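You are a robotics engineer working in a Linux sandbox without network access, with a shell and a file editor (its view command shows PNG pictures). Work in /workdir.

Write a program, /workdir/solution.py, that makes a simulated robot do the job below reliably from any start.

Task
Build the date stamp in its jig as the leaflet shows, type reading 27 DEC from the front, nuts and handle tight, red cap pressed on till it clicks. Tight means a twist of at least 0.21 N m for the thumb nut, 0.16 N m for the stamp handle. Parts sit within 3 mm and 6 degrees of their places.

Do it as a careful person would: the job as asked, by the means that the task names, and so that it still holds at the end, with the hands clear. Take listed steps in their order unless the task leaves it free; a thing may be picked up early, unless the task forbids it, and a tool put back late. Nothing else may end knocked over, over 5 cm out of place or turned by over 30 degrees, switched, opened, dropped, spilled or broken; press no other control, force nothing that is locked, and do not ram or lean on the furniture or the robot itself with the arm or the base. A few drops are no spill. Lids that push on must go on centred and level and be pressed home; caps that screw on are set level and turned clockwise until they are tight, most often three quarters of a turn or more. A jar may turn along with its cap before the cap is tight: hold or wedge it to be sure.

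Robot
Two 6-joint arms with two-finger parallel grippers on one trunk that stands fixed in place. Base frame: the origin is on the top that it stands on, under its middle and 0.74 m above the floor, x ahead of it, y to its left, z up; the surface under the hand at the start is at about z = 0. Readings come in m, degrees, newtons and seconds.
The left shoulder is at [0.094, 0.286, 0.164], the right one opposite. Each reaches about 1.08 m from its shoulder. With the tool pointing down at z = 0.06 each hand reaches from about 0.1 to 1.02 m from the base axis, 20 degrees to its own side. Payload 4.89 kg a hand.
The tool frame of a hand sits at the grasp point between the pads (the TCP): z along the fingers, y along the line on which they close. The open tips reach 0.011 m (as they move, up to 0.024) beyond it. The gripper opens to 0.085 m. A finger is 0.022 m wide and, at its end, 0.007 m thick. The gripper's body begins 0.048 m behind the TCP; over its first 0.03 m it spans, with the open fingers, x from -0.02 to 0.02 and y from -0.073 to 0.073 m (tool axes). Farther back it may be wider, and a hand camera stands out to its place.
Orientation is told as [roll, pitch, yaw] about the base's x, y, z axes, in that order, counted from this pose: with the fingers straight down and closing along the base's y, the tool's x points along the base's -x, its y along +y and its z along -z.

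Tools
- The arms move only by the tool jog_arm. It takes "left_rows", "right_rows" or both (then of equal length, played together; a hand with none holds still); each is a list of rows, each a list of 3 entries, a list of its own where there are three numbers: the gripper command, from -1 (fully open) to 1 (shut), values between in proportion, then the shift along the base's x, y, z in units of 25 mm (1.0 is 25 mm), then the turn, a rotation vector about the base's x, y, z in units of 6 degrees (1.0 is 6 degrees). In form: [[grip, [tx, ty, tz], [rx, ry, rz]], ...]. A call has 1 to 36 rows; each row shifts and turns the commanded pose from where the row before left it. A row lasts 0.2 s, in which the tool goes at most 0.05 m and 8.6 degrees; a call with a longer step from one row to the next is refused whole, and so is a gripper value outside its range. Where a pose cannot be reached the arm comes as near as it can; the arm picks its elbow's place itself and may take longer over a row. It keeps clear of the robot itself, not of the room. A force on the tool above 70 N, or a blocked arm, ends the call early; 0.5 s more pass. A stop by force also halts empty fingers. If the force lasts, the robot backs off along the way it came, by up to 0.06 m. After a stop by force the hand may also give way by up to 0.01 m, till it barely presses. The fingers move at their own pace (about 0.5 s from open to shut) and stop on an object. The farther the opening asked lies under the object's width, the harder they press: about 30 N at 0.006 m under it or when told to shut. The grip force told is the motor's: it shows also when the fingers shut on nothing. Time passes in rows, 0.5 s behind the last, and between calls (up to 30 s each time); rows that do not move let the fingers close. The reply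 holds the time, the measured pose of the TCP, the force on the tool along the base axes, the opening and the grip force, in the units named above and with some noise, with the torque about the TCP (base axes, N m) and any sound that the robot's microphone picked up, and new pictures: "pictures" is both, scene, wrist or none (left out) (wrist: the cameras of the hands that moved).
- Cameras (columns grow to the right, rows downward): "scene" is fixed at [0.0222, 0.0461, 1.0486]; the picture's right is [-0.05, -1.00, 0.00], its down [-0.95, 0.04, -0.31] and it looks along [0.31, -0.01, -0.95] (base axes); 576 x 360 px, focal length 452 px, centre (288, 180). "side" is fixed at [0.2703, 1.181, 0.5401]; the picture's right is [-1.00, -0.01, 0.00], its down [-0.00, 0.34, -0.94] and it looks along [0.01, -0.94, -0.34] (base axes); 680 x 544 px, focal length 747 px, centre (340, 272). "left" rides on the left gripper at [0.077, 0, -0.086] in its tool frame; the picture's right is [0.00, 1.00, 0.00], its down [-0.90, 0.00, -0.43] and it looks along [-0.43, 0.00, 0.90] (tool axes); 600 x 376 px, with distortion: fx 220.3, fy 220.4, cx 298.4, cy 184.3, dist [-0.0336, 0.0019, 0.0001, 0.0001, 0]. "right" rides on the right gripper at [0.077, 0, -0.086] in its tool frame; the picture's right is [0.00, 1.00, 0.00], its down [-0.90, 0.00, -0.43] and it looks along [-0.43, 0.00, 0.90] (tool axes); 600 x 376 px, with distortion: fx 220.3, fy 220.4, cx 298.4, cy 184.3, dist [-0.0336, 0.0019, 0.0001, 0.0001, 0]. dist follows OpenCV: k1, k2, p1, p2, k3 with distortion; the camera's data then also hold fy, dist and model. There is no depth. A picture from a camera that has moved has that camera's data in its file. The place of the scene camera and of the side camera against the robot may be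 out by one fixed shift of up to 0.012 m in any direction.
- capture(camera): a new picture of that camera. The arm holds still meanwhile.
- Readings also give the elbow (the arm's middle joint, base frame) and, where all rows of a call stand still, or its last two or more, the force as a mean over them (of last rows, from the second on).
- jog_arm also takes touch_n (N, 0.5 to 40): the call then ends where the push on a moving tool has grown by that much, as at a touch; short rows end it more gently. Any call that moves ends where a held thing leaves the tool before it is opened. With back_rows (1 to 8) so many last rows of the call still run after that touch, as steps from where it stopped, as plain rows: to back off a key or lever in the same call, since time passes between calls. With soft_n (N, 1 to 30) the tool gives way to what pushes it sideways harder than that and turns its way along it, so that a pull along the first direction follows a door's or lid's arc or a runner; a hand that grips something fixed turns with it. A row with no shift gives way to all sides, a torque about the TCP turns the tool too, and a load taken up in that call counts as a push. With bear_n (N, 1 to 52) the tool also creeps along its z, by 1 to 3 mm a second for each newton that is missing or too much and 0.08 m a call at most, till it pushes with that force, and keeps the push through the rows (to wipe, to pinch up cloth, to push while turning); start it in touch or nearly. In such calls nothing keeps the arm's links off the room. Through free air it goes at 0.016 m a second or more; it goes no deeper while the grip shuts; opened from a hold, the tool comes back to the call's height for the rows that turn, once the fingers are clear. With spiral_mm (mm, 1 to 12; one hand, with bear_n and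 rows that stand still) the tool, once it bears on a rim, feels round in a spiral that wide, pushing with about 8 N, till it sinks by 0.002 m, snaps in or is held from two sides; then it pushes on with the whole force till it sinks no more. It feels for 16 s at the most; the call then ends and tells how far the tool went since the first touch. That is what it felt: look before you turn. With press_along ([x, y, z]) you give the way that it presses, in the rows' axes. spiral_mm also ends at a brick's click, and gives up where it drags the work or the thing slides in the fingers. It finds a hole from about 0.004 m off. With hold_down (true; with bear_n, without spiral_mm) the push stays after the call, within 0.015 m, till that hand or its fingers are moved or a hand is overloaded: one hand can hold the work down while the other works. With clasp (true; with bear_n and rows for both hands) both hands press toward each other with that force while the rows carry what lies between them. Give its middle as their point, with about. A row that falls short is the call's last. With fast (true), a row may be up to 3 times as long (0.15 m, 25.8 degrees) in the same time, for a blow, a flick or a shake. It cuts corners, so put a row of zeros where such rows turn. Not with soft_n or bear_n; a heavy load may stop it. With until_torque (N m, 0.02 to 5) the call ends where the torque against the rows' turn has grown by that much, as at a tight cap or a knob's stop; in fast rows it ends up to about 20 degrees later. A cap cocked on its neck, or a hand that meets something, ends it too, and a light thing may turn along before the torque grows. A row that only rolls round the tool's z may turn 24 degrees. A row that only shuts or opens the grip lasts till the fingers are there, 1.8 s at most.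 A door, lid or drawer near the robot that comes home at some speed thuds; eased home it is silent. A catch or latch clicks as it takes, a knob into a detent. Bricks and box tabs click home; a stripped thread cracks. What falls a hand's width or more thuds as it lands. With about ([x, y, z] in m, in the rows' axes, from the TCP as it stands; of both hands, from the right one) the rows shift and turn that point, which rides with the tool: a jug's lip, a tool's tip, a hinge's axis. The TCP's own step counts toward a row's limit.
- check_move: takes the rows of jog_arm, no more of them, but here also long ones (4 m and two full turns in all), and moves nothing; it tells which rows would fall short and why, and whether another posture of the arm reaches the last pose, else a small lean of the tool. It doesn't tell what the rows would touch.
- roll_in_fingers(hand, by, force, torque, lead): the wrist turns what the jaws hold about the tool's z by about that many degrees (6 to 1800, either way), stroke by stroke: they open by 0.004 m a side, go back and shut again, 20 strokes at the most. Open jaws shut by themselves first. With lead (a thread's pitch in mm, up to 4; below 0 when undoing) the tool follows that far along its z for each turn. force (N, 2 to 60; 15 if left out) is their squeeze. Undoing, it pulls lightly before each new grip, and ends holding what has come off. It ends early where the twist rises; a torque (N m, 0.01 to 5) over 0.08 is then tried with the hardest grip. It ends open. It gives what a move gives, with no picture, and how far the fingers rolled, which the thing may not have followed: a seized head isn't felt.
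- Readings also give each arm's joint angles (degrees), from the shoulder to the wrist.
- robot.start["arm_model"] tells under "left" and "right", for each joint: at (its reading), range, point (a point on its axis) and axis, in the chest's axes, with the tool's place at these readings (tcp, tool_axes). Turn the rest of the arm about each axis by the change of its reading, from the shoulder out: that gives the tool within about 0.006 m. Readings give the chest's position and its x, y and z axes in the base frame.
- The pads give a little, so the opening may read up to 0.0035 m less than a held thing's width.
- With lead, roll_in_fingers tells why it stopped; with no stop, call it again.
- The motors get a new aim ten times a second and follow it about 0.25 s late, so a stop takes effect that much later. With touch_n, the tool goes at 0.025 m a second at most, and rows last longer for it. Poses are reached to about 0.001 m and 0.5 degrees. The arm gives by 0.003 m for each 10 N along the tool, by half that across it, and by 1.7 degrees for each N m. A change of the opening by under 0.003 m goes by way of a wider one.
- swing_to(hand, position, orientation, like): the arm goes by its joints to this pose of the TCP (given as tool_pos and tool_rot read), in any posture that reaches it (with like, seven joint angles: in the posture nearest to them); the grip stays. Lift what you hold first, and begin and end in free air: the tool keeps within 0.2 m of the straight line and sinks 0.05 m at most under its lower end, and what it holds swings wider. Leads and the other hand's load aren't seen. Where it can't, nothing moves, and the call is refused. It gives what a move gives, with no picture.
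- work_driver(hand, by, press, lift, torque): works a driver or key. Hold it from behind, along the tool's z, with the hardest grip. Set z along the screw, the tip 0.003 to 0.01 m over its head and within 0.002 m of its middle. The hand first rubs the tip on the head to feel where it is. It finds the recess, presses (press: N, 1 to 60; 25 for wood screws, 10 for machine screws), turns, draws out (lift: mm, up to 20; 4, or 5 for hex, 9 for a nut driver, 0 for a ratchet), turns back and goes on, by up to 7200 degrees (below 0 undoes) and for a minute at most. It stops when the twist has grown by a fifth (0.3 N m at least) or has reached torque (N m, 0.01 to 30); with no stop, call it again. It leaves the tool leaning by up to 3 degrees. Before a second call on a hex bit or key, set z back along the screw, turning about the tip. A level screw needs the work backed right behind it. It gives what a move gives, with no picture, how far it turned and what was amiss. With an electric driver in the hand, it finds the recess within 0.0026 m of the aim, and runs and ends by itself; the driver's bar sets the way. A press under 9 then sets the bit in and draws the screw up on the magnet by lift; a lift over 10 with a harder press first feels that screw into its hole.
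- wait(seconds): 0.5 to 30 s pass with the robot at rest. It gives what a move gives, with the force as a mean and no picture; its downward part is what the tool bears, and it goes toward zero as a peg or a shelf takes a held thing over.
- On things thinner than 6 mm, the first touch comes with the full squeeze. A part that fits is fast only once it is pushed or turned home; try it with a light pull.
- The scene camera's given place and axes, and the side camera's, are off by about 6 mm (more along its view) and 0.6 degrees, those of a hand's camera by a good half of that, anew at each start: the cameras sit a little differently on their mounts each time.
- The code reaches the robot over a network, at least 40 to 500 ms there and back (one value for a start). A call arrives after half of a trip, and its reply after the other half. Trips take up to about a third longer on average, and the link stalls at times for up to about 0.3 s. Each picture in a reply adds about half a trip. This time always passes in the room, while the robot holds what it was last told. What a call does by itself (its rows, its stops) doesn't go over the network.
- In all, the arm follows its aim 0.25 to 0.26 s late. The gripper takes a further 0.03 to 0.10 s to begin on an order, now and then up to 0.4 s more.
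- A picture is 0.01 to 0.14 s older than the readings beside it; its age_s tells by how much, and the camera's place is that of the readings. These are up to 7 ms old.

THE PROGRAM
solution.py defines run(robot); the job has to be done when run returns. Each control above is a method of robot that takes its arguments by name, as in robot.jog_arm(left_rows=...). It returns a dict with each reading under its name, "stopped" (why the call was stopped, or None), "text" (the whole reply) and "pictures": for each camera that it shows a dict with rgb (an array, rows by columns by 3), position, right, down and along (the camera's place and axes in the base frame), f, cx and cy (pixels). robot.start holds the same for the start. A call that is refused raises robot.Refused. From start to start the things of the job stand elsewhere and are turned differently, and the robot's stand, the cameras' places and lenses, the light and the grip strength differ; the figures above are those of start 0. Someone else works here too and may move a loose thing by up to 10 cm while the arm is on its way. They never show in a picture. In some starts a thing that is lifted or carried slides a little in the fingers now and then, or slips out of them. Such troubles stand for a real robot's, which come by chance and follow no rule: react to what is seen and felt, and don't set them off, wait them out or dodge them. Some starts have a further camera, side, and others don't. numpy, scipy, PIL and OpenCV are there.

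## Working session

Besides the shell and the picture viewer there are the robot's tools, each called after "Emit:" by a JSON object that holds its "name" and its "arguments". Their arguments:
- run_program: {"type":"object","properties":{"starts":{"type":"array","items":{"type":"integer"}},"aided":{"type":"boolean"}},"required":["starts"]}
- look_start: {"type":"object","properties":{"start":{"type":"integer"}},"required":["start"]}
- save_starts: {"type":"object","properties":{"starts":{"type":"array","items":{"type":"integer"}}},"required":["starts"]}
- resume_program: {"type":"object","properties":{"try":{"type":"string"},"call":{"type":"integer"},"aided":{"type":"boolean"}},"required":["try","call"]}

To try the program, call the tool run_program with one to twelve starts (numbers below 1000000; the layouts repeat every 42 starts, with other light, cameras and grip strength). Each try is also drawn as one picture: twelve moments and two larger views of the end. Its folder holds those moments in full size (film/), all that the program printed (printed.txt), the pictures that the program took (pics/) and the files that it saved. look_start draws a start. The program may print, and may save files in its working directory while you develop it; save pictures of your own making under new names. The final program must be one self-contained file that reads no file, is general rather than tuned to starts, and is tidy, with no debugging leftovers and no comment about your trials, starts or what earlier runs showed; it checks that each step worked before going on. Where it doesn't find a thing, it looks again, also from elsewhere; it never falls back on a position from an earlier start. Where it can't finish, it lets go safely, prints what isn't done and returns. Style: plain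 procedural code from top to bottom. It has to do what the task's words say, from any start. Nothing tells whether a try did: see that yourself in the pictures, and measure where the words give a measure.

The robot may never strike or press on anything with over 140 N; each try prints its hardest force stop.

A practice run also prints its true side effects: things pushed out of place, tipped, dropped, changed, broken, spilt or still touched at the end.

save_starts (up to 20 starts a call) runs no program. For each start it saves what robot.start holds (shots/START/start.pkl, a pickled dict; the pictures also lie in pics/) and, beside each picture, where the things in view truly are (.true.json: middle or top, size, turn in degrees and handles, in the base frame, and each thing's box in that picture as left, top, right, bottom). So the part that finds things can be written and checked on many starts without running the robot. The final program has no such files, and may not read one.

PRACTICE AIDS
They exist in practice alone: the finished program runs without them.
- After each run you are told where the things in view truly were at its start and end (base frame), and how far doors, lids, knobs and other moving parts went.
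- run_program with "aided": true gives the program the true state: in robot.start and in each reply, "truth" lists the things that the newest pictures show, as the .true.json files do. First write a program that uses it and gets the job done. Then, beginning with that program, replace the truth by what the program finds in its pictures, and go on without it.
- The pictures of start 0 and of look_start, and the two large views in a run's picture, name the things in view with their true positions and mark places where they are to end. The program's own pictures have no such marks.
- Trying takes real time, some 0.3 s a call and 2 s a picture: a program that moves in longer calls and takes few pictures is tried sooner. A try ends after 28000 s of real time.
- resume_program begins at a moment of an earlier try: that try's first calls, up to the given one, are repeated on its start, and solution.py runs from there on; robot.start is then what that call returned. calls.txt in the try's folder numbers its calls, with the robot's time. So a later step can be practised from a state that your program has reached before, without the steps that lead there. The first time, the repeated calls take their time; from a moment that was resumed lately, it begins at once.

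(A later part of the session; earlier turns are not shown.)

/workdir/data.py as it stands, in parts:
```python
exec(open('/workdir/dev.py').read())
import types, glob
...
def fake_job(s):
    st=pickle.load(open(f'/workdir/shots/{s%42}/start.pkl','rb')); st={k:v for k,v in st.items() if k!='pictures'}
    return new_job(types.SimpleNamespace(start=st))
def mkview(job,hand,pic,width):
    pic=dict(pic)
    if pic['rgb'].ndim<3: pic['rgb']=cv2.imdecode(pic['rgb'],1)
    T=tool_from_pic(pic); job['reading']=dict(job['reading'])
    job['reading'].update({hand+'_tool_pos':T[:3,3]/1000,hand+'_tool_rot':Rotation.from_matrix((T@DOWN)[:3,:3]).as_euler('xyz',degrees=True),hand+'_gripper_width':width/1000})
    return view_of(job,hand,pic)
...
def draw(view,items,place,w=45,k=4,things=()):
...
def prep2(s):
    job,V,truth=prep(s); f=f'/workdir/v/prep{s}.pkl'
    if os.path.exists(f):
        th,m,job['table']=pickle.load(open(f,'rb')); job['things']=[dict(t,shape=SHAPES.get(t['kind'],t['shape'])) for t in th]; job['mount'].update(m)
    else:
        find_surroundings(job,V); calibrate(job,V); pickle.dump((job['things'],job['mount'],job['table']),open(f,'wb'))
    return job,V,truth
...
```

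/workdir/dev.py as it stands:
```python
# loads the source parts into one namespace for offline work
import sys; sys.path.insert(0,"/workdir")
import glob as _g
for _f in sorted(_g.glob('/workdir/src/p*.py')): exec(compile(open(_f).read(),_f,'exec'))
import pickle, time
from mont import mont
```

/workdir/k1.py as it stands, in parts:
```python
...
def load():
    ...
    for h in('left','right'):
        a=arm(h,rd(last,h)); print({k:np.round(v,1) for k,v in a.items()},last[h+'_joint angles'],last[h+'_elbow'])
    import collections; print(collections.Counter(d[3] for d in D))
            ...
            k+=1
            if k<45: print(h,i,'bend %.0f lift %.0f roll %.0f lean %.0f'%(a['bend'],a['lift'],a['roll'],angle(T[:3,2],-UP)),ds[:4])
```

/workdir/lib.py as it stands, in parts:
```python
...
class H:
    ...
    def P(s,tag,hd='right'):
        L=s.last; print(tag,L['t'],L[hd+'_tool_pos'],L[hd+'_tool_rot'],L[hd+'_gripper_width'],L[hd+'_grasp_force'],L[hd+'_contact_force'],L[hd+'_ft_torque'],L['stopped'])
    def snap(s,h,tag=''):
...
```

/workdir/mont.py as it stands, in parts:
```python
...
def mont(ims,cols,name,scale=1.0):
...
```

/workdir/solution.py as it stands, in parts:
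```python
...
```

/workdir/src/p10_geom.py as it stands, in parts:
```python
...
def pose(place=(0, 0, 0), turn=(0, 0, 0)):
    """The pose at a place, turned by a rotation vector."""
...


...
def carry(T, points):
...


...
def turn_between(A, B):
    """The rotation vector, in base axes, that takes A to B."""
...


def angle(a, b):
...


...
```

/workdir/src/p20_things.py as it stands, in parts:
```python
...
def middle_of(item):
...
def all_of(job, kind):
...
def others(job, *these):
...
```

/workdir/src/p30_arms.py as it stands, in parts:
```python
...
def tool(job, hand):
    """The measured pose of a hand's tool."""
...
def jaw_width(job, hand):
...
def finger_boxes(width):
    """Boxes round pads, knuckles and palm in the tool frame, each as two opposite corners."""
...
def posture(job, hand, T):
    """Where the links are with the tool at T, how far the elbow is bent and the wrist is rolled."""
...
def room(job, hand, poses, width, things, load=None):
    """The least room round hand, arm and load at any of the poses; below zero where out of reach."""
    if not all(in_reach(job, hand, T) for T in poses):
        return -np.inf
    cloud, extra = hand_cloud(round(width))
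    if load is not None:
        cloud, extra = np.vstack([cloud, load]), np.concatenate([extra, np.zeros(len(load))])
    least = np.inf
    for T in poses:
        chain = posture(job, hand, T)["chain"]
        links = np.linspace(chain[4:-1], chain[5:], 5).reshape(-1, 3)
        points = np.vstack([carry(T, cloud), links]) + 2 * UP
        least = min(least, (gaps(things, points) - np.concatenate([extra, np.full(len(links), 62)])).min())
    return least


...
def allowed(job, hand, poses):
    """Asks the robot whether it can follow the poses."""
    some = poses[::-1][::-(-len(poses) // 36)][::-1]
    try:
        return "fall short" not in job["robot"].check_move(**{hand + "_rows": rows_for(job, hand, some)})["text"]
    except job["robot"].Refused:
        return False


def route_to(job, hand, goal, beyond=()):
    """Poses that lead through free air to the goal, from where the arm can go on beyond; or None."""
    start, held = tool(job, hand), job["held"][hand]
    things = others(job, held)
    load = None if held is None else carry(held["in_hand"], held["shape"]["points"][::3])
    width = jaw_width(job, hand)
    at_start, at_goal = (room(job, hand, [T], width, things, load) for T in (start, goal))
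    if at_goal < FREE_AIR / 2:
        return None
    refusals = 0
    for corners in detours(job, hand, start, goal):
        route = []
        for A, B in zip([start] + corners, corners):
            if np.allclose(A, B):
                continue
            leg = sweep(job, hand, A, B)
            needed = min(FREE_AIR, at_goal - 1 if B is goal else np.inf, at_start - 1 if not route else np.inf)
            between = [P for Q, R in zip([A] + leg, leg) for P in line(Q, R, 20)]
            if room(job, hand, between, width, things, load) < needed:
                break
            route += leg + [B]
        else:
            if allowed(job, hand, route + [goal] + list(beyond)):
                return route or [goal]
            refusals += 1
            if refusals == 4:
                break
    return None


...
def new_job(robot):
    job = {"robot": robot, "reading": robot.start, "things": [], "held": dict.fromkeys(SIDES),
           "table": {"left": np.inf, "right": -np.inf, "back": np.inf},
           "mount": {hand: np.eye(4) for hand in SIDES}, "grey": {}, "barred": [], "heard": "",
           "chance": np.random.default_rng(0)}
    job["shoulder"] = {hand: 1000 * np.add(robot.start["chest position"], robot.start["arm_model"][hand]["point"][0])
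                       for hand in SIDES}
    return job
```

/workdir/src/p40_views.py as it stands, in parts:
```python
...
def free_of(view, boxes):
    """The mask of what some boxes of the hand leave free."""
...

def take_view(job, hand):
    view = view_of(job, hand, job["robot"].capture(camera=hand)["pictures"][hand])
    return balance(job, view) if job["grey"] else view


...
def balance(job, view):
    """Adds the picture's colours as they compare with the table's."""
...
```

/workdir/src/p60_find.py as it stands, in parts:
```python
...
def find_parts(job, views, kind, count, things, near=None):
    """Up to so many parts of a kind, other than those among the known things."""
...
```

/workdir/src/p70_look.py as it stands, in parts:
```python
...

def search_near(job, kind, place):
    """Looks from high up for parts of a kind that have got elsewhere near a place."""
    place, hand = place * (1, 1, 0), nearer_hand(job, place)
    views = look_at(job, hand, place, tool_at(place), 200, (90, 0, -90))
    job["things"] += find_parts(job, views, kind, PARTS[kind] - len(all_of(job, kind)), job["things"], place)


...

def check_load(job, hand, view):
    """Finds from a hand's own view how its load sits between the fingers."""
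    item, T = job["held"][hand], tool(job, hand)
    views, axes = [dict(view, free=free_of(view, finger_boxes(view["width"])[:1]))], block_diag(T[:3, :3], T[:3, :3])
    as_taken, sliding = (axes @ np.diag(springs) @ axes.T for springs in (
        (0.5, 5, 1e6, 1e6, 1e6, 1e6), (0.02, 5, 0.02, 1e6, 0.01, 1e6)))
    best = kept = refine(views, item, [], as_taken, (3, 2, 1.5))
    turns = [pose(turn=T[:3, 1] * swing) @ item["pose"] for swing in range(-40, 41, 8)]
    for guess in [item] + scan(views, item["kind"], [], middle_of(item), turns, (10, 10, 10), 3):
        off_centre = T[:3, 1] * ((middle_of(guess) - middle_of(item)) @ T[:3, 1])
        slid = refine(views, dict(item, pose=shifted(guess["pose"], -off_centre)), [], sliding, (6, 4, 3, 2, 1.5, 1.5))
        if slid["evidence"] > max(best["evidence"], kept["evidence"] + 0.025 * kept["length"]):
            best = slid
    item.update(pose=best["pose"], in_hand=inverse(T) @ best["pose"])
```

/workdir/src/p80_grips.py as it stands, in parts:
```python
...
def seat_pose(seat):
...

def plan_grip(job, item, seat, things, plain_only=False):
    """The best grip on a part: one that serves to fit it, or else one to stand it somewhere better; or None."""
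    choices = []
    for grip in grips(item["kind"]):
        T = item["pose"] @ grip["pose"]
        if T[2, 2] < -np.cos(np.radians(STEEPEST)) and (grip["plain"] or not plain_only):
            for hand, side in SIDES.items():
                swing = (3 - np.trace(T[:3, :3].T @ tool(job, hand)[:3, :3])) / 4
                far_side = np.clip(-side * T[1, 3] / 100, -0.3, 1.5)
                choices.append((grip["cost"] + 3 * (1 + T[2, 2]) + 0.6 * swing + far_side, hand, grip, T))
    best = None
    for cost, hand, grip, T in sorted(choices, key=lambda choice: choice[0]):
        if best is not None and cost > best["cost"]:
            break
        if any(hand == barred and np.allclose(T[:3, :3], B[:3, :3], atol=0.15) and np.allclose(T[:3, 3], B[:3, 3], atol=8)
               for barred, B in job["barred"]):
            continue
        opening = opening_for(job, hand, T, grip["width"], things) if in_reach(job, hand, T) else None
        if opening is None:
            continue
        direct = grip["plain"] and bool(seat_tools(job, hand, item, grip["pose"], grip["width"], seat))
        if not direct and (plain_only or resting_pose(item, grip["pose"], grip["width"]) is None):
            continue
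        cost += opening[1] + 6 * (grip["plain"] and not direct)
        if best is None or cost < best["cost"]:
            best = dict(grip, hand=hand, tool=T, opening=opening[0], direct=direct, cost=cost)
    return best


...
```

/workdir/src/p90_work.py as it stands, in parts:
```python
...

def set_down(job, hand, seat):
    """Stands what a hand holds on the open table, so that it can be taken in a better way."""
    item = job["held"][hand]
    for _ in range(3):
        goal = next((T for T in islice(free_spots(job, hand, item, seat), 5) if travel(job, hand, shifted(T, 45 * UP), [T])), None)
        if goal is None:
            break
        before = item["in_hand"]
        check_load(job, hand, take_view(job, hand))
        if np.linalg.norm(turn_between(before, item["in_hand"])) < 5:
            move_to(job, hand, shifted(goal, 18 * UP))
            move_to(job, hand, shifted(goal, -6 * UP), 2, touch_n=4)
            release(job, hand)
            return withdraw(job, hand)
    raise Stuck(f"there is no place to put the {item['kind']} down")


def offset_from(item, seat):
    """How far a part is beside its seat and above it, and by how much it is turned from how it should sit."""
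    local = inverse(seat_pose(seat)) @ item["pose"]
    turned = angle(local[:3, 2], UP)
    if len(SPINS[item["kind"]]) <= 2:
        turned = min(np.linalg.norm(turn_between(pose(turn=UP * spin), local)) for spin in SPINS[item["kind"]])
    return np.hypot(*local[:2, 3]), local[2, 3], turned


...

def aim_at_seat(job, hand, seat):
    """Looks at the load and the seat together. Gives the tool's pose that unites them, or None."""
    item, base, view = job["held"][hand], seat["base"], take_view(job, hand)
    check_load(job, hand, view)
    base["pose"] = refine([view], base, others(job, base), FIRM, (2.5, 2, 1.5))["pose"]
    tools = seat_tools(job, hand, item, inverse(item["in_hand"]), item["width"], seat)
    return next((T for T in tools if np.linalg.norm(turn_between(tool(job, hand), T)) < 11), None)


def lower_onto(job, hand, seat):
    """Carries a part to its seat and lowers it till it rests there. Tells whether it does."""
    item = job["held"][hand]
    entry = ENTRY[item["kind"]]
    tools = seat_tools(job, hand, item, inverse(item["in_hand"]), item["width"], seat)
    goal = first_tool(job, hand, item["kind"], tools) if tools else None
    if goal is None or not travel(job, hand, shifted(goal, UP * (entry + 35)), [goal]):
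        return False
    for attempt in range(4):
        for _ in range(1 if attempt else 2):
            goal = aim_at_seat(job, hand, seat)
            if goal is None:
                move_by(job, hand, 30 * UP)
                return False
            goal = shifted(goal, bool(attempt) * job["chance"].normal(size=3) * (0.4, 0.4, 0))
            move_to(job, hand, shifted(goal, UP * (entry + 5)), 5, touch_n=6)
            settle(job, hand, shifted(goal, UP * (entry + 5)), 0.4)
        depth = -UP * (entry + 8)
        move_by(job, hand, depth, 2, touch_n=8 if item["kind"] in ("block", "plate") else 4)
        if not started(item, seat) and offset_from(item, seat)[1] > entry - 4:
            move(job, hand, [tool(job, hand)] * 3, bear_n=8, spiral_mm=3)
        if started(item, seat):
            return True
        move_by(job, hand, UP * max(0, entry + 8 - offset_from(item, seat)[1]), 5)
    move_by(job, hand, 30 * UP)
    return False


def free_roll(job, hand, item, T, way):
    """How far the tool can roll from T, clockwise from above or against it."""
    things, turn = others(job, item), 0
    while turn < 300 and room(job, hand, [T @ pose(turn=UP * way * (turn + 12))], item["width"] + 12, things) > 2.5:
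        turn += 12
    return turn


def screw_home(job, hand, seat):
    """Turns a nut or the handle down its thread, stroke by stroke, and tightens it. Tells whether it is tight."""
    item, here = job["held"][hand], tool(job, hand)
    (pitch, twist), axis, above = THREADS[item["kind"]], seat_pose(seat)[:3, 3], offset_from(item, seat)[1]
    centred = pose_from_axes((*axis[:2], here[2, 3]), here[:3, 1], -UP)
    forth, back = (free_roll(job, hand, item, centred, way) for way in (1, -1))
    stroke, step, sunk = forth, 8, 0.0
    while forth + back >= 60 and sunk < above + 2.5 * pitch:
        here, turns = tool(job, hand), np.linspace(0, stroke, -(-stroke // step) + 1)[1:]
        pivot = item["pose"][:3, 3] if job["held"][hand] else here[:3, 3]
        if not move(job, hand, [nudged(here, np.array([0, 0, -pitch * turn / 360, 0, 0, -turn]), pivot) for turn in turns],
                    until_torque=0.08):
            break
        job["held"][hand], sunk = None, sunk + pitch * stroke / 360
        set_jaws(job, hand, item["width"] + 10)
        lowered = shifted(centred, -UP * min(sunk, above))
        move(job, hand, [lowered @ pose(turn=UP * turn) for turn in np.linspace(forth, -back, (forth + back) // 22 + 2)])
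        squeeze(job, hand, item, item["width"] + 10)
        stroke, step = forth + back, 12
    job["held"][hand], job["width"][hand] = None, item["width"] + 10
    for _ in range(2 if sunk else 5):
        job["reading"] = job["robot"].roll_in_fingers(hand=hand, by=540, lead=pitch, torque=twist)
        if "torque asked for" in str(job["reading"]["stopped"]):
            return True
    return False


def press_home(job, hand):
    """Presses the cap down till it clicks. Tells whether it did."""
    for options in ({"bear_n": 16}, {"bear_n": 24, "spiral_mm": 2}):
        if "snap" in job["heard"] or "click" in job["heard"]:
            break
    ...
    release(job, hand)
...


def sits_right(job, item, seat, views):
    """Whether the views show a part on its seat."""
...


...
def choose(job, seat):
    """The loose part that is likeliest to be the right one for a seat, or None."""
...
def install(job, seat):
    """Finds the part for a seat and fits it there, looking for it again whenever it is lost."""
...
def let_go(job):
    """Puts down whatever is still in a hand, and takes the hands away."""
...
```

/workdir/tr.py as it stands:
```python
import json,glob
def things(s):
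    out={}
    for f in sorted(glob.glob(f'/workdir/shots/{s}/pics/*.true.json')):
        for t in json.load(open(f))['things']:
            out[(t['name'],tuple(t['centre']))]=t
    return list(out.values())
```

```bash
cd /workdir; cat > build.py <<'EOF'
import sys,glob
src=''.join(open(f).read() for f in sorted(glob.glob('/workdir/src/p*.py')))
if len(sys.argv)>1 and sys.argv[1]=='final': open('/workdir/solution.py','w').write(src)
else: open('/workdir/solution.py','w').write(src+'\n\nRESUME=%r\n'%(sys.argv[2:] if len(sys.argv)>2 else None)+open('/workdir/layer.py').read())
compile(open('/workdir/solution.py').read(),'s','exec'); print(len(src.splitlines()),'lines')
EOF
cat > layer.py <<'EOF'
# ---- development layer: logging only ----
import pickle as _pk, time as _tm, traceback as _tb, os as _os
np.set_printoptions(suppress=True, precision=1, linewidth=200)
_L = {'calls': 0, 'truth': [], 'views': [], 'job': None, 't0': _tm.time(), 'states': []}
def _kind(n):
    for k in ('block','plate','nut','cap','handle','jig','frame','case','board','leaflet','shirt'):
        if k in n: return k
def _p(*a): print('[%d %.0fs]' % (_L['calls'], _L['job']['reading']['t'] if _L['job'] else 0), *a, flush=True)
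def _err(it):
    c = [t for t in _L['truth'] if _kind(t['name']) == it['kind']]
    if not c: return ''
    m = middle_of(it); t = min(c, key=lambda t: np.linalg.norm(np.array(t['centre']) * 1000 - m))
    o = ' ERR %s tilt %s' % (m - np.array(t['centre']) * 1000, t.get('tilt'))
    if it['kind'] in ('block', 'plate', 'frame'): o += ' dyaw %.1f' % ((np.degrees(np.arctan2(it['pose'][1, 0], it['pose'][0, 0])) - t['yaw'] + 90) % 180 - 90)
    return o
def _d(it):
    return '%s%s at %s tilt %.0f s%.2f%s' % (it['kind'], it['sign'] or '', middle_of(it), angle(it['pose'][:3, 2], UP), it.get('support', 0), ' m%.2f' % it['match'] if 'match' in it else '')
class _R:
    def __init__(s, r): s._r = r; s.start = r.start; s.Refused = r.Refused
    def __getattr__(s, n):
        def f(**k):
            _L['calls'] += 1
            try: r = getattr(s._r, n)(**k)
            except s._r.Refused as e:
                _p('REFUSED', n, str(e)[:200]); raise
            if n == 'capture' and r.get('truth'): _L['truth'] = r['truth']['things'] if isinstance(r['truth'], dict) else r['truth']
            if n == 'check_move':
                if 'fall short' in r['text']: _p('   short:', r['text'][:160].replace('\n', ' '))
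            elif r.get('stopped') or r.get('heard') or 'out of reach' in r['text']:
                h = k.get('hand') or k.get('camera') or ('left' if 'left_rows' in k else 'right')
                _p('   stop', n, {a: b for a, b in k.items() if 'rows' not in a}, str(r.get('stopped'))[:75], 'heard', r.get('heard'), 'F', r[h + '_contact_force'], 'Tz', r[h + '_ft_torque'][2], 'z %.1f' % (1000 * r[h + '_tool_pos'][2]), 'OOR' * ('out of reach' in r['text']), r.get('fingers rolled', ''))
            return r
        return f
def _slim(job):
    return _pk.dumps({k: v for k, v in job.items() if k != 'robot'} | {'things': [dict(t, shape=None if t['kind'] in SHAPES else t['shape']) for t in job['things']], 'held': None,
        'held_i': {h: next((i for i, t in enumerate(job['things']) if t is v), None) for h, v in job['held'].items()}, 'reading': {k: v for k, v in job['reading'].items() if k not in ('pictures', 'truth')}})
def _wrap(name, after=None, before=None):
    f = globals()[name]
    def g(*a, **k):
        t = _tm.process_time()
        if before: before(*a, **k)
        try: r = f(*a, **k)
        except (Lost, Stuck) as e:
            _p(name, 'raised', e); raise
        if after: after(r, _tm.process_time() - t, *a, **k)
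        return r
    globals()[name] = g
def _a_view(r, dt, job, hand):
    _L['views'].append({k: v for k, v in r.items() if k in ('hand', 'told', 'focal', 'centre', 'warp', 'tool', 'width')} | {'png': cv2.imencode('.png', r['rgb'])[1], 'truth': _L['truth'], 'call': _L['calls'], 'job': _slim(job)})
    r['n'] = len(_L['views']) - 1
_wrap('take_view', _a_view)
def _a_job(r, dt, robot): _L['job'] = r
_wrap('new_job', _a_job)
def _a_survey(r, dt, job):
    keep = _L['truth']; _L['truth'] = list({(t['name'], tuple(t['centre'])): t for v in _L['views'][-18:] for t in v['truth']}.values())
    _p('survey cpu %.0f' % dt, {k: round(v) for k, v in job['table'].items()}, 'views', len(_L['views']))
    for it in job['things']:
        if it['kind'] != 'shirt': print('      ', _d(it), _err(it))
    _L['truth'] = keep
_wrap('survey', _a_survey)
_wrap('calibrate', lambda r, dt, job, v: _p('calibrate %.2f n=%d' % (r, len(v)), [(m[:3, 3], turn_between(np.eye(4), m)) for m in job['mount'].values()]))
_wrap('search_near', lambda r, dt, job, kind, p: _p('search_near cpu %.0f' % dt, p, [_d(it) for it in all_of(job, kind) if not it['fitted'] and np.linalg.norm(middle_of(it) - p) < 200]))
_wrap('sight', lambda r, dt, job, it, v: _p(' sight v%s' % [x.get('n') for x in v], _d(it), _err(it), 'cpu %.1f' % dt))
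_wrap('confirm', lambda r, dt, job, it, v: _p(' confirm', _d(it), _err(it)))
def _a_plan(r, dt, job, it, seat, things, plain_only=False):
    if not plain_only: _p(' plan cpu %.1f' % dt, r and '%s direct=%s plain=%s w%.0f open%.0f cost%.1f lean %.0f roll %.0f grip %s' % (r['hand'], r['direct'], r['plain'], r['width'], r['opening'], r['cost'], angle(r['tool'][:3, 2], -UP), posture(job, r['hand'], r['tool'])['roll'], r['pose'][:3, 3]))
_wrap('plan_grip', _a_plan)
def _a_grasp(r, dt, job, it, seat): _p(' grasp', r and 'width %.1f in_hand %s' % (jaw_width(job, r['hand']), it['in_hand'][:3, 3]))
_wrap('grasp', _a_grasp)
def _b_load(job, hand, view): _L['ih'] = job['held'][hand]['in_hand']
def _a_load(r, dt, job, hand, view):
    it = job['held'][hand]; m = it['shape']['middle']
    _p('  load v%d' % view['n'], 'shift', carry(it['in_hand'], m) - carry(_L['ih'], m), 'turn', turn_between(_L['ih'], it['in_hand']), _err(it), 'Fz', job['reading'][hand + '_contact_force'][2])
_wrap('check_load', _a_load, _b_load)
_wrap('aim_at_seat', lambda r, dt, job, hand, seat: _p('  aim', None if r is None else r[:3, 3] - tool(job, hand)[:3, 3], 'base', seat['base']['pose'][:3, 3], _err(seat['base'])))
def _b_settle(job, hand, goal, within): _L['sc'] = _L['calls']
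_wrap('settle', lambda r, dt, job, hand, goal, within: _p('  settle n%d' % (_L['calls'] - _L['sc']), tool(job, hand)[:3, 3] - goal[:3, 3], turn_between(goal, tool(job, hand))), _b_settle)
_wrap('started', lambda r, dt, it, seat: offset_from(it, seat)[0] < 10 and _p('  started', r, np.array(offset_from(it, seat))))
_wrap('lower_onto', lambda r, dt, *a: _p(' lower_onto', r))
_wrap('free_roll', lambda r, dt, job, hand, it, T, way: _p('  free_roll', way, r, 'roll %.0f' % posture(job, hand, T)['roll'], job['reading'][hand + '_joint angles'][-1]))
_wrap('screw_home', lambda r, dt, *a: _p(' screw_home', r))
_wrap('press_home', lambda r, dt, *a: _p(' press_home', r))
_wrap('set_down', lambda r, dt, job, hand, seat: _p(' set_down', tool(job, hand)[:3, 3], 'cpu %.1f' % dt))
def _b_sits(job, it, seat, views): _L['of'] = offset_from; _L['offs'] = []; globals()['offset_from'] = lambda *a: (_L['offs'].append(_L['of'](*a)), _L['offs'][-1])[1]
def _a_sits(r, dt, job, it, seat, views): globals()['offset_from'] = _L['of']; _p(' sits_right v%s' % [x.get('n') for x in views], r, np.array(_L['offs'][-1]), _err(it))
_wrap('sits_right', _a_sits, _b_sits)
_wrap('route_to', lambda r, dt, job, hand, goal, *a: (r is None or dt > 3) and _p('   route', hand, goal[:3, 3], r and len(r), 'cpu %.1f' % dt))
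def _b_install(job, seat):
    _p('==== install', seat['name'], 'real %.0f cpu %.0f' % (_tm.time() - _L['t0'], _tm.process_time())); _L['states'].append((seat['name'], _L['calls'], _slim(job))); _save()
_wrap('install', None, _b_install)
def _save(): _pk.dump({'views': _L['views'], 'states': _L['states']}, open('log.pkl', 'wb'))
def _restore(job, blob):
    st = _pk.loads(blob); st['things'] = [dict(t, shape=SHAPES.get(t['kind'], t['shape'])) for t in st['things']]
    st['held'] = {h: None if i is None else st['things'][i] for h, i in st.pop('held_i').items()}
    job.update({k: v for k, v in st.items() if k != 'reading'}); return job
_run = run
def run(robot):
    try:
        if RESUME:
            name, calls, blob = [s for s in _pk.load(open('/workdir/runs/%s/log.pkl' % RESUME[0], 'rb'))['states'] if s[1] == int(RESUME[1])][0]
            import glob
            robot.start.setdefault('arm_model', _pk.load(open('/workdir/shots/0/start.pkl', 'rb'))['arm_model'])
            job = _restore(new_job(_R(robot)), blob); _L['calls'] = calls
            seats = [dict(zip(("name", "kind", "sign", "base", "place"), step)) for step in STEPS]
            first = [s['name'] for s in seats].index(name)
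            if len(RESUME) > 2: exec(open('/workdir/' + RESUME[2]).read(), globals() | locals())
            else:
                for seat in seats[first:]:
                    seat["base"] = next(item for item in all_of(job, seat["base"]) if item["fitted"]); install(job, seat)
                let_go(job)
        else: _run(_R(robot))
    except Exception: print(_tb.format_exc())
    _p('END real %.0f cpu %.0f' % (_tm.time() - _L['t0'], _tm.process_time())); _save()
EOF
python3 build.py; python3 -c "
import pyflakes" 2>&1; cat > t7.py <<'EOF'
exec(open('/workdir/data.py').read())
np.set_printoptions(suppress=True,precision=1,linewidth=200)
for s in [int(a) for a in sys.argv[1:]]:
    job,V,truth=prep2(s)
    for t in job['things']: t['fitted']=t['kind'] in('jig','frame')
    for kind in PARTS: job['things']+=find_parts(job,V,kind,PARTS[kind],job['things'])
    for step in STEPS:
        seat=dict(zip(("name", "kind", "sign", "base", "place"), step)); seat["base"] = next(item for item in all_of(job, seat["base"]) if item["fitted"])
        it=choose(job,seat)
        if it is None: print(s,seat['name'],'none'); continue
        t0=time.time(); r=plan_grip(job,it,seat,others(job,it))
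        print(s,seat['name'],middle_of(it),'tilt %.0f'%angle(it['pose'][:3,2],UP),'%.1fs'%(time.time()-t0), r and '%s direct=%s plain=%s w%.0f open%.0f cost%.1f lean %.0f roll %.0f' % (r['hand'], r['direct'], r['plain'], r['width'], r['opening'], r['cost'], angle(r['tool'][:3, 2], -UP), posture(job, r['hand'], r['tool'])['roll']))
        it['pose']=seat_pose(seat); it['fitted']=True
EOF
python3 t7.py 0 28 37
```

```text
1711 lines
Traceback (most recent call last):
  File "<string>", line 2, in <module>
    import pyflakes
ModuleNotFoundError: No module named 'pyflakes'
0 type block 2 [234.6  58.   20. ] tilt 0 0.1s left direct=True plain=True w24 open40 cost0.5 lean 0 roll 3
0 type block 7 [432.2 268.9  20. ] tilt 0 0.2s left direct=False plain=False w24 open42 cost7.3 lean 24 roll -50
0 type block D [352.7 264.9  26.3] tilt 0 0.1s left direct=True plain=True w24 open42 cost0.0 lean 0 roll 92
0 type block E [291.1 230.1  26.2] tilt 0 0.1s left direct=True plain=True w24 open42 cost0.0 lean 0 roll 101
0 type block C [297.  343.9  26.3] tilt 0 0.0s left direct=True plain=True w24 open42 cost1.3 lean 0 roll 72
0 top plate [ 400.4 -269.5   19.9] tilt 5 0.2s right direct=True plain=True w28 open46 cost-0.1 lean 5 roll -67
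0 left thumb nut [ 280.4 -209.9   15.5] tilt 0 0.4s right direct=True plain=True w28 open46 cost-0.3 lean 0 roll -22
0 right thumb nut [ 283.9 -118.    13.2] tilt 56 0.9s right direct=False plain=False w28 open44 cost8.4 lean 33 roll 32
0 handle [ 287.3 -321.3   44.3] tilt 0 0.4s right direct=True plain=True w34 open52 cost-0.3 lean 0 roll 12
0 red cap [ 292.7 -415.     7.5] tilt 0 0.4s left direct=True plain=True w31 open49 cost1.5 lean 0 roll 72
28 type block 2 [332.7 186.4  20. ] tilt 0 0.2s left direct=False plain=False w24 open42 cost6.6 lean 12 roll -57
28 type block 7 [271.4 302.8  20. ] tilt 0 0.1s right direct=True plain=True w24 open42 cost1.6 lean 0 roll -10
28 type block D [240.1 170.6  26.5] tilt 0 0.1s left direct=True plain=True w24 open42 cost0.0 lean 0 roll -61
28 type block E [180.2 132.5  26.5] tilt 0 0.1s left direct=True plain=True w24 open42 cost0.0 lean 0 roll -48
28 type block C [180.2 246.4  26.4] tilt 0 0.1s right direct=True plain=True w24 open42 cost1.8 lean 0 roll 22
28 top plate [287.1 -18.5  10.5] tilt 0 0.7s right direct=True plain=True w28 open36 cost5.5 lean 0 roll 45
28 left thumb nut [ 161.5 -239.5   15.5] tilt 0 0.2s left direct=True plain=True w28 open46 cost1.5 lean 0 roll 63
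28 right thumb nut [ 168.3 -298.5   15.5] tilt 0 0.2s left direct=True plain=True w28 open46 cost1.8 lean 0 roll -17
28 handle [ 180.8 -365.5   45.1] tilt 0 0.2s right direct=False plain=False w34 open52 cost8.4 lean 24 roll -138
28 red cap [ 170.7 -461.4   11.6] tilt 24 0.6s None
37 type block 2 [332.7  56.9  20. ] tilt 0 0.1s left direct=True plain=True w24 open42 cost-0.1 lean 0 roll -38
37 type block 7 [107.6 248.   20. ] tilt 0 0.0s right direct=True plain=True w24 open42 cost2.0 lean 0 roll 51
37 type block D [271.6 279.   26.8] tilt 0 0.1s left direct=True plain=True w24 open42 cost-0.0 lean 0 roll 82
37 type block E [206.1 251.8  26.5] tilt 0 0.1s right direct=True plain=True w24 open42 cost1.8 lean 0 roll 14
37 type block C [225.8 363.8  26.6] tilt 0 0.0s right direct=True plain=True w24 open42 cost1.8 lean 0 roll 13
37 top plate [ 122.9 -270.2   10.5] tilt 0 1.7s left direct=False plain=False w28 open40 cost14.5 lean 0 roll -13
37 left thumb nut [ 185.  -132.3   15.5] tilt 0 0.3s left direct=True plain=True w28 open46 cost1.4 lean 0 roll 63
37 right thumb nut [ 179.9 -205.4   15.5] tilt 0 0.4s left direct=True plain=True w28 open46 cost1.7 lean 0 roll -2
37 handle [ 180.3 -265.3   44.8] tilt 0 0.2s left direct=True plain=True w34 open52 cost1.5 lean 0 roll 68
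37 red cap [ 179.9 -323.4   15.5] tilt 0 0.2s right direct=False plain=False w31 open49 cost8.5 lean 24 roll -150
```

Emit:
{"name": "run_program", "arguments": {"starts": [26,0], "aided": true}}

```text
start 26: the program ran to its end; ended at 255 s after 166 calls; force stops 0; side effects: none; picture: runs/015_start26/film.png
truly, at the start (base frame, m): type block letter c middle [0.347, 0.336, 0.026], turned -97.0 degrees; type block seven middle [0.27, 0.159, 0.02], turned 75.0 degrees; type block letter e middle [0.334, 0.222, 0.026], turned -97.0 degrees; type block two middle [0.367, 0.409, 0.02], turned -153.0 degrees; type block letter d middle [0.398, 0.253, 0.026], turned -97.0 degrees; stamp top plate middle [0.47, -0.098, 0.011], turned 67.0 degrees; thumb nut middle [0.343, -0.155, 0.016], turned 59.0 degrees; thumb nut middle [0.33, -0.205, 0.016], turned -90.0 degrees; stamp handle middle [0.33, -0.265, 0.045], turned -90.0 degrees; red handle cap middle [0.33, -0.323, 0.016], turned -90.0 degrees; date stamp leaflet middle [0.639, -0.216, 0.133], turned -92.0 degrees; type block letter n middle [0.403, 0.291, 0.026], turned -97.0 degrees; stamp frame middle [0.36, 0.045, 0.048], turned -90.0 degrees; green staff t-shirt middle [0.607, 0.193, 0.044]; blue stamp jig middle [0.36, 0.045, 0.014], turned -90.0 degrees; type block one middle [0.339, 0.26, 0.026], turned -97.0 degrees
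truly, at the end (base frame, m): type block letter c middle [0.347, 0.336, 0.026], turned -97.0 degrees; type block seven middle [0.36, 0.075, 0.034], turned -90.0 degrees; type block letter e middle [0.334, 0.223, 0.026], turned -97.0 degrees; type block two middle [0.36, 0.098, 0.034], turned -90.0 degrees; type block letter d middle [0.36, 0.04, 0.034], turned -91.0 degrees; stamp top plate middle [0.47, -0.098, 0.011], turned 67.0 degrees; thumb nut middle [0.343, -0.155, 0.016], turned 59.0 degrees; thumb nut middle [0.33, -0.205, 0.016], turned -90.0 degrees; stamp handle middle [0.33, -0.265, 0.045], turned -90.0 degrees; red handle cap middle [0.33, -0.323, 0.016], turned -90.0 degrees; type block letter n middle [0.403, 0.291, 0.026], turned -97.0 degrees; type block one middle [0.339, 0.26, 0.026], turned -97.0 degrees; type case middle [0.371, 0.276, 0.013], turned -97.0 degrees; type block five middle [0.394, 0.216, 0.026], turned -97.0 degrees; stamp parts board middle [0.36, -0.235, 0.011], turned -90.0 degrees; date stamp leaflet middle [0.639, -0.216, 0.133], turned -92.0 degrees
confirm block7 at [270.6 159.6  20. ] tilt 0 s0.67 m0.93  ERR [0.6 0.6 0. ] tilt 0 dyaw 0.4
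[114 148s]   settle n1 [ 0.3 -0.  -0. ] [ 0.2 -0.1  0.2]
[115 149s]  grasp width 24.2 in_hand [ 0.1  0.  47.9]
[119 157s]   load v28 shift [-3.6  0.2  3.6] turn [ 0.  -1.6  0. ]  ERR [-0.2 -4.3 -3.3] tilt 0 dyaw -0.2 Fz 0.4
[119 157s]   aim [ -1.3   3.4 -51.6] base [359.6  44.8   0. ]  ERR [-0.4  0.8  2.5] tilt 0 dyaw 0.1
[120 159s]   settle n0 [0.1 0.  1.1] [ 0.1 -0.1 -0.3]
[121 159s]   load v29 shift [ 3.2  0.4 -1.8] turn [-0.   4.2  0. ]  ERR [-0. -1. -2.] tilt 2 dyaw -0.2 Fz 0.1
[121 159s]   aim [ -0.3  -1.  -28. ] base [359.7  44.8   0. ]  ERR [-0.3  0.8  2.5] tilt 0 dyaw 0.1
[124 163s]   settle n2 [-0.3  0.2  0.7] [-0.  -0.1 -0.1]
[125 166s]   started True [ 0.3 -1.6  0.1]
[125 166s]   started True [ 0.3 -1.6  0.1]
[125 166s]  lower_onto True
[134 173s]  sits_right v[30, 31] True [1.2 0.5 0.3]  ERR [-0.2  0.7  0. ] tilt 0 dyaw -0.2
type block 7: fitted
[134 173s] ==== install type block D real 147 cpu 37
[134 173s]  plan cpu 3.5 left direct=False plain=False w24 open36 cost14.4 lean 45 roll -55 grip [20.7 -0.  42.2]
[140 183s]  sight v[32, 33] blockC at [401.5 262.8  33.9] tilt 90 s0.52 m0.56  ERR [3.5 9.8 7.9] tilt 0 dyaw 89.8 cpu 1.8
[140 183s]  plan cpu 4.0 None
[140 183s]  grasp None
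[140 183s]  plan cpu 3.9 None
[146 196s]  sight v[34, 35] blockD at [398.3 253.1  25.9] tilt 0 s0.81 m0.91  ERR [ 0.3  0.1 -0.1] tilt 0 dyaw 0.2 cpu 0.3
[146 196s]  plan cpu 0.1 left direct=True plain=True w24 open42 cost-0.2 lean 0 roll -91 grip [ 0.   0.  47.8]
[150 201s]  confirm blockD at [398.  253.1  26.2] tilt 0 s0.81 m0.93  ERR [0.  0.1 0.2] tilt 0 dyaw 0.2
[152 204s]   settle n0 [ 0.5 -0.1  1.2] [0.2 0.1 0.2]
[153 206s]  grasp width 24.5 in_hand [ 0.1  0.  48.9]
[157 211s]   load v37 shift [0.1 0.1 2.4] turn [-0.  10.1  0. ]  ERR [-0.2 -0.5 -2.3] tilt 0 dyaw 0.8 Fz -0.9
[157 211s]   aim None base [359.3  44.9   0. ]  ERR [ 0.3 -0.1  2.5] tilt 0 dyaw 0.0
[158 212s]  lower_onto False
[158 212s] set_down raised there is no place to put the block down
[158 212s] install raised there is no place to put the block down
Stopped: there is no place to put the block down. Not done: type block D, type block E, type block C, top plate, left thumb nut, right thumb nut, handle, red cap.
[159 212s]    stop jog_arm {'touch_n': 4} stopped in row 19 (left hand): the force on the tool changed by as much as  heard None F [-0.3, -0.4, 0.1] Tz -0.01 z 63.1  
[166 255s] END real 426 cpu 273

start 0: the program ran to its end; ended at 342 s after 257 calls; force stops 0; side effects: none; picture: runs/015_start0/film.png
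truly, at the start (base frame, m): type block letter c middle [0.296, 0.345, 0.026], turned -93.0 degrees; type block seven middle [0.431, 0.27, 0.02], turned 138.0 degrees; type block letter e middle [0.29, 0.231, 0.026], turned -93.0 degrees; type block two middle [0.234, 0.059, 0.02], turned 138.0 degrees; type block letter d middle [0.352, 0.266, 0.026], turned -93.0 degrees; stamp top plate middle [0.4, -0.268, 0.02], turned 112.0 degrees; thumb nut middle [0.283, -0.116, 0.012], turned -118.0 degrees; thumb nut middle [0.28, -0.209, 0.016], turned -92.0 degrees; stamp handle middle [0.286, -0.32, 0.045], turned -42.0 degrees; red handle cap middle [0.292, -0.413, 0.008], turned -31.0 degrees; date stamp leaflet middle [0.565, -0.192, 0.133], turned -89.0 degrees; type block letter n middle [0.354, 0.304, 0.026], turned -93.0 degrees; green staff t-shirt middle [0.557, 0.193, 0.044]; type block five middle [0.35, 0.228, 0.026], turned -93.0 degrees; type case middle [0.323, 0.287, 0.013], turned -93.0 degrees; type block one middle [0.292, 0.269, 0.026], turned -93.0 degrees
truly, at the end (base frame, m): type block letter c middle [0.296, 0.345, 0.026], turned -93.0 degrees; type block seven middle [0.309, 0.075, 0.034], turned -90.0 degrees; type block letter e middle [0.309, -0.003, 0.044], turned -97.0 degrees; type block two middle [0.309, 0.099, 0.034], turned -90.0 degrees; type block letter d middle [0.309, 0.041, 0.034], turned -90.0 degrees; stamp top plate middle [0.4, -0.268, 0.02], turned 112.0 degrees; thumb nut middle [0.283, -0.116, 0.012], turned -118.0 degrees; thumb nut middle [0.28, -0.209, 0.016], turned -92.0 degrees; stamp handle middle [0.286, -0.32, 0.045], turned -42.0 degrees; red handle cap middle [0.292, -0.413, 0.008], turned -31.0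 degrees; type block letter n middle [0.354, 0.304, 0.026], turned -93.0 degrees; type block one middle [0.292, 0.269, 0.026], turned -93.0 degrees; type case middle [0.323, 0.286, 0.013], turned -93.0 degrees; type block five middle [0.35, 0.228, 0.026], turned -93.0 degrees; date stamp leaflet middle [0.565, -0.192, 0.133], turned -89.0 degrees; stamp parts board middle [0.309, -0.239, 0.011], turned -92.0 degrees
t 0 dyaw -0.2 Fz -0.4
[198 246s]   aim [  0.4   0.1 -25.2] base [309.9  44.8   0. ]  ERR [0.9 0.8 2.5] tilt 0 dyaw -0.1
[206 255s]   settle n7 [-0.5  0.3 -0.1] [-0.   0.  -0.1]
[207 255s]    stop jog_arm {'touch_n': 8} stopped in row 7 (left hand): the force on the tool changed by as much as w heard None F [0.3, -0.1, 1.3] Tz 0.0 z 80.7  
[207 257s]   started False [ 0.2 15.9  0.1]
[207 257s]   started False [ 0.2 15.9  0.1]
[209 258s]   load v45 shift [ 0.1 -0.1  0. ] turn [-0. -0.  0.]  ERR [ 0.3 -2.9 -4.6] tilt 0 dyaw -0.2 Fz -0.8
[209 258s]   aim [  0.6  -0.3 -27.4] base [309.9  44.8   0. ]  ERR [0.9 0.8 2.5] tilt 0 dyaw -0.1
[211 261s]   settle n1 [ 0.  -0.1  0.9] [-0.   0.   0.4]
[212 264s]   started True [ 1.7 -2.4  0.3]
[212 264s]   started True [ 1.7 -2.4  0.3]
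[212 264s]  lower_onto True
[221 271s]  sits_right v[46, 47] True [1.6 0.6 0.2]  ERR [0.8 0.4 0. ] tilt 0 dyaw -0.2
type block D: fitted
[221 271s] ==== install type block E real 210 cpu 34
[221 271s]  plan cpu 0.1 left direct=True plain=True w24 open42 cost-0.3 lean 0 roll -80 grip [ 0.   0.  47.8]
[227 275s]  sight v[48, 49] blockE at [290.2 231.4  26.2] tilt 0 s0.75 m0.89  ERR [0.2 0.4 0.2] tilt 0 dyaw 0.0 cpu 0.3
[227 275s]  plan cpu 0.1 left direct=True plain=True w24 open42 cost-0.3 lean 0 roll -80 grip [ 0.   0.  47.8]
[231 278s]  confirm blockE at [290.2 231.4  26.1] tilt 0 s0.76 m0.91  ERR [0.2 0.4 0.1] tilt 0 dyaw 0.0
[234 283s]   settle n1 [ 0.3  0.7 -0.2] [0.3 0.1 0.1]
[235 285s]  grasp width 24.2 in_hand [-0.6  0.  47.7]
[239 290s]   load v51 shift [-4.2  0.4  4.6] turn [-0.  -1.8  0. ]  ERR [ 0.3 -3.9 -4.6] tilt 0 dyaw -0.3 Fz 0.5
[239 290s]   aim [  0.7   3.7 -50.3] base [309.8  44.9   0. ]  ERR [ 0.8 -1.1  2.5] tilt 0 dyaw 0.0
[247 300s]   settle n7 [ 0.2 -0.2  0.4] [ 0.4 -0.1 -0.1]
[248 300s]   load v52 shift [ 3.   0.2 -0.9] turn [ 0. 14.  0.]  ERR [ 0.3 -1.2 -3.6] tilt 2 dyaw -0.1 Fz -0.6
[248 300s]   aim None base [310.1  45.    0. ]  ERR [ 1.1 -1.   2.5] tilt 0 dyaw -0.0
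[249 302s]  lower_onto False
[249 302s] set_down raised there is no place to put the block down
[249 302s] install raised there is no place to put the block down
Stopped: there is no place to put the block down. Not done: type block E, type block C, top plate, left thumb nut, right thumb nut, handle, red cap.
[250 302s]    stop jog_arm {'touch_n': 4} stopped in row 10 (left hand): the force on the tool changed by as much as  heard None F [0.6, 0.2, 1.6] Tz -0.01 z 81.6  
[257 342s] END real 422 cpu 208
```

```bash
cd /workdir; python3 - <<'EOF'
s=open('layer.py').read()
s=s.replace("def _p(*a): print('[%d %.0fs]' % (_L['calls'], _L['job']['reading']['t'] if _L['job'] else 0), *a, flush=True)","_F = open('log.txt', 'w')\ndef _p(*a): print('[%d %.0fs]' % (_L['calls'], _L['job']['reading']['t'] if _L['job'] else 0), *a, flush=True, file=_F)")
s=s.replace("print('      ', _d(it), _err(it))","_p('      ', _d(it), _err(it))")
open('layer.py','w').write(s)
EOF
cat > lg.py <<'EOF'
exec(open('/workdir/data.py').read())
np.set_printoptions(suppress=True,precision=1,linewidth=200)
_cache={}
def log(run):
    if run not in _cache: _cache.clear(); _cache[run]=pickle.load(open(glob.glob(f'/workdir/runs/{run}/log.pkl')[0],'rb'))
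    return _cache[run]
def restore(blob):
    st=pickle.loads(blob); st['things']=[dict(t,shape=SHAPES.get(t['kind'],t['shape'])) for t in st['things']]
    st['held']={h:None if i is None else st['things'][i] for h,i in st.pop('held_i').items()}; return st
def getview(run,n,job=None):
    r=log(run)['views'][n]; job=job or restore(r['job'])
    v={k:r[k] for k in ('hand','told','focal','centre','warp','tool','width','truth')}; v['rgb']=cv2.imdecode(r['png'],1); v['mount']=job['mount']; v['n']=n
    v['free']=free_of(v,finger_boxes(v['width']))
    return job,(balance(job,v) if job['grey'] else v)
def held_views(run):
    return [n for n,r in enumerate(log(run)['views']) if any(i is not None for i in pickle.loads(r['job'])['held_i'].values())]
EOF
cat > t8.py <<'EOF'
exec(open('/workdir/lg.py').read())
ims=[]
for run in ('015_start26','015_start0'):
    for n in held_views(run)[:6]:
        job,v=getview(run,n); it=job['held'][v['hand']]; w=dict(v,free=free_of(v,finger_boxes(v['width'])[:1]))
        it['pose']=v['tool']@pose((0,0,47.8))@(np.round(it['in_hand']*np.array([1,1,1,0]))+np.diag([0,0,0,1])) if n==n else 0
        ims.append(draw(w,[it],middle_of(it),50,4))
mont(ims,4,'a.png')
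EOF
python3 t8.py; head -24 runs/015_start26/printed.txt | cut -c1-170; grep -n "route\|settle" runs/015_start0/printed.txt | cut -c1-120
```

```text
[60 56s] calibrate 0.23 n=18 [(array([-1.6, -1.1,  9.9]), array([-0.4, -0.3, -0. ])), (array([ 2.7, -0.1, -0.9]), array([-0.6,  0.2,  0. ]))]
[60 56s] survey cpu 34 {'left': 676, 'right': -580, 'back': 750} views 18
       jig at [359.8  45.   14. ] tilt 0 s0.00  ERR [-0.2  0.  -0. ] tilt 0
       frame at [359.9  44.8  50.5] tilt 0 s0.00  ERR [-0.1 -0.2  2.5] tilt 0 dyaw 0.0
       board at [ 359.9 -235.4   10.5] tilt 0 s0.67  ERR [-0.1 -0.4 -0.5] tilt 0
       case at [370.5 275.4  13. ] tilt 0 s0.57  ERR [-0.5  0.4  0. ] tilt 0
       leaflet at [ 636.8 -219.9  132.5] tilt 0 s0.53  ERR [-2.2 -3.9 -0.5] tilt 0
       handle at [ 329.9 -265.3   44.8] tilt 0 s0.59  ERR [-0.1 -0.3 -0.2] tilt 0
       cap at [ 329.9 -323.3   15.5] tilt 0 s0.90  ERR [-0.1 -0.3 -0.5] tilt 0
       nut at [ 342.9 -155.2   15.5] tilt 0 s0.73  ERR [-0.1 -0.2 -0.5] tilt 0
       nut at [ 329.9 -205.2   15.5] tilt 0 s0.68  ERR [-0.1 -0.2 -0.5] tilt 0
       plate at [469.6 -98.2  10.8] tilt 0 s0.59  ERR [-0.4 -0.2 -0.2] tilt 0 dyaw 0.6
       blockE at [334.  222.3  26.2] tilt 0 s0.82 m0.92  ERR [0.  0.3 0.2] tilt 0 dyaw 0.7
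       block5 at [393.5 215.   26.3] tilt 0 s0.79 m0.92  ERR [-0.5 -0.   0.3] tilt 0 dyaw 0.6
       block2 at [367.  408.6  20. ] tilt 0 s0.75 m0.89  ERR [-0.  -0.4 -0. ] tilt 0 dyaw 0.1
       block1 at [338.1 254.5  30.9] tilt 0 s0.71 m0.66  ERR [-0.9 -5.5  4.9] tilt 0 dyaw 1.1
       blockN at [401.9 288.2  25.3] tilt 7 s0.71 m0.74  ERR [-1.1 -2.8 -0.7] tilt 0 dyaw 0.9
       block7 at [270.4 158.8  20. ] tilt 0 s0.66 m0.89  ERR [ 0.4 -0.2  0. ] tilt 0 dyaw 0.6
       blockE at [398.9 263.2  36. ] tilt 90 s0.56 m0.57  ERR [ 0.9 10.2 10. ] tilt 0 dyaw -24.5
[60 56s] ==== install type block 2 real 64 cpu 34
[60 56s]  plan cpu 0.1 left direct=True plain=True w24 open42 cost-0.1 lean 0 roll 3 grip [ 0.   0.  47.8]
[66 91s]  sight v[18, 19] block2 at [367.2 409.1  20. ] tilt 0 s0.72 m0.92  ERR [ 0.2  0.1 -0. ] tilt 0 dyaw 0.0 cpu 0.2
[66 91s]  plan cpu 0.0 left direct=True plain=True w24 open42 cost-0.3 lean 0 roll 3 grip [ 0.   0.  47.8]
[70 94s]  confirm block2 at [367.2 409.2  20. ] tilt 0 s0.72 m0.93  ERR [ 0.2  0.2 -0. ] tilt 0 dyaw -0.2
26:[72 86s]   settle n0 [ 0.8 -0.2 -0. ] [-0.1 -0.1  0.1]
30:[78 96s]   settle n0 [-0.   0.3  0.1] [-0.1 -0.1 -0. ]
33:[84 102s]   settle n4 [-0.3 -0.  -0. ] [0.2 0.1 0.3]
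46:[110 132s]   settle n3 [ 0.7 -0.3 -0.8] [-0.1 -0.3  0. ]
55:[133 157s]   settle n1 [ 0.1  0.4 -0. ] [-0.1 -0.  -0.1]
59:[140 170s]   settle n1 [-0.4  0.1  0.3] [0.3 0.3 0.3]
62:[144 173s]   settle n2 [-0.1 -0.3 -0.7] [ 0.3 -0.1 -0.1]
69:[149 185s]   settle n0 [-0.2 -0.  -0.1] [0.  0.  0.1]
75:[160 198s]   settle n7 [-0.5  0.9  0.1] [0.  0.  0.2]
92:[190 236s]   settle n1 [ 0.4  0.2 -0.1] [-0.2 -0.1  0. ]
96:[197 246s]   settle n1 [-0.2 -0.2  0.2] [-0.   0.  -0.1]
99:[206 255s]   settle n7 [-0.5  0.3 -0.1] [-0.   0.  -0.1]
105:[211 261s]   settle n1 [ 0.  -0.1  0.9] [-0.   0.   0.4]
116:[234 283s]   settle n1 [ 0.3  0.7 -0.2] [0.3 0.1 0.1]
120:[247 300s]   settle n7 [ 0.2 -0.2  0.4] [ 0.4 -0.1 -0.1]
```

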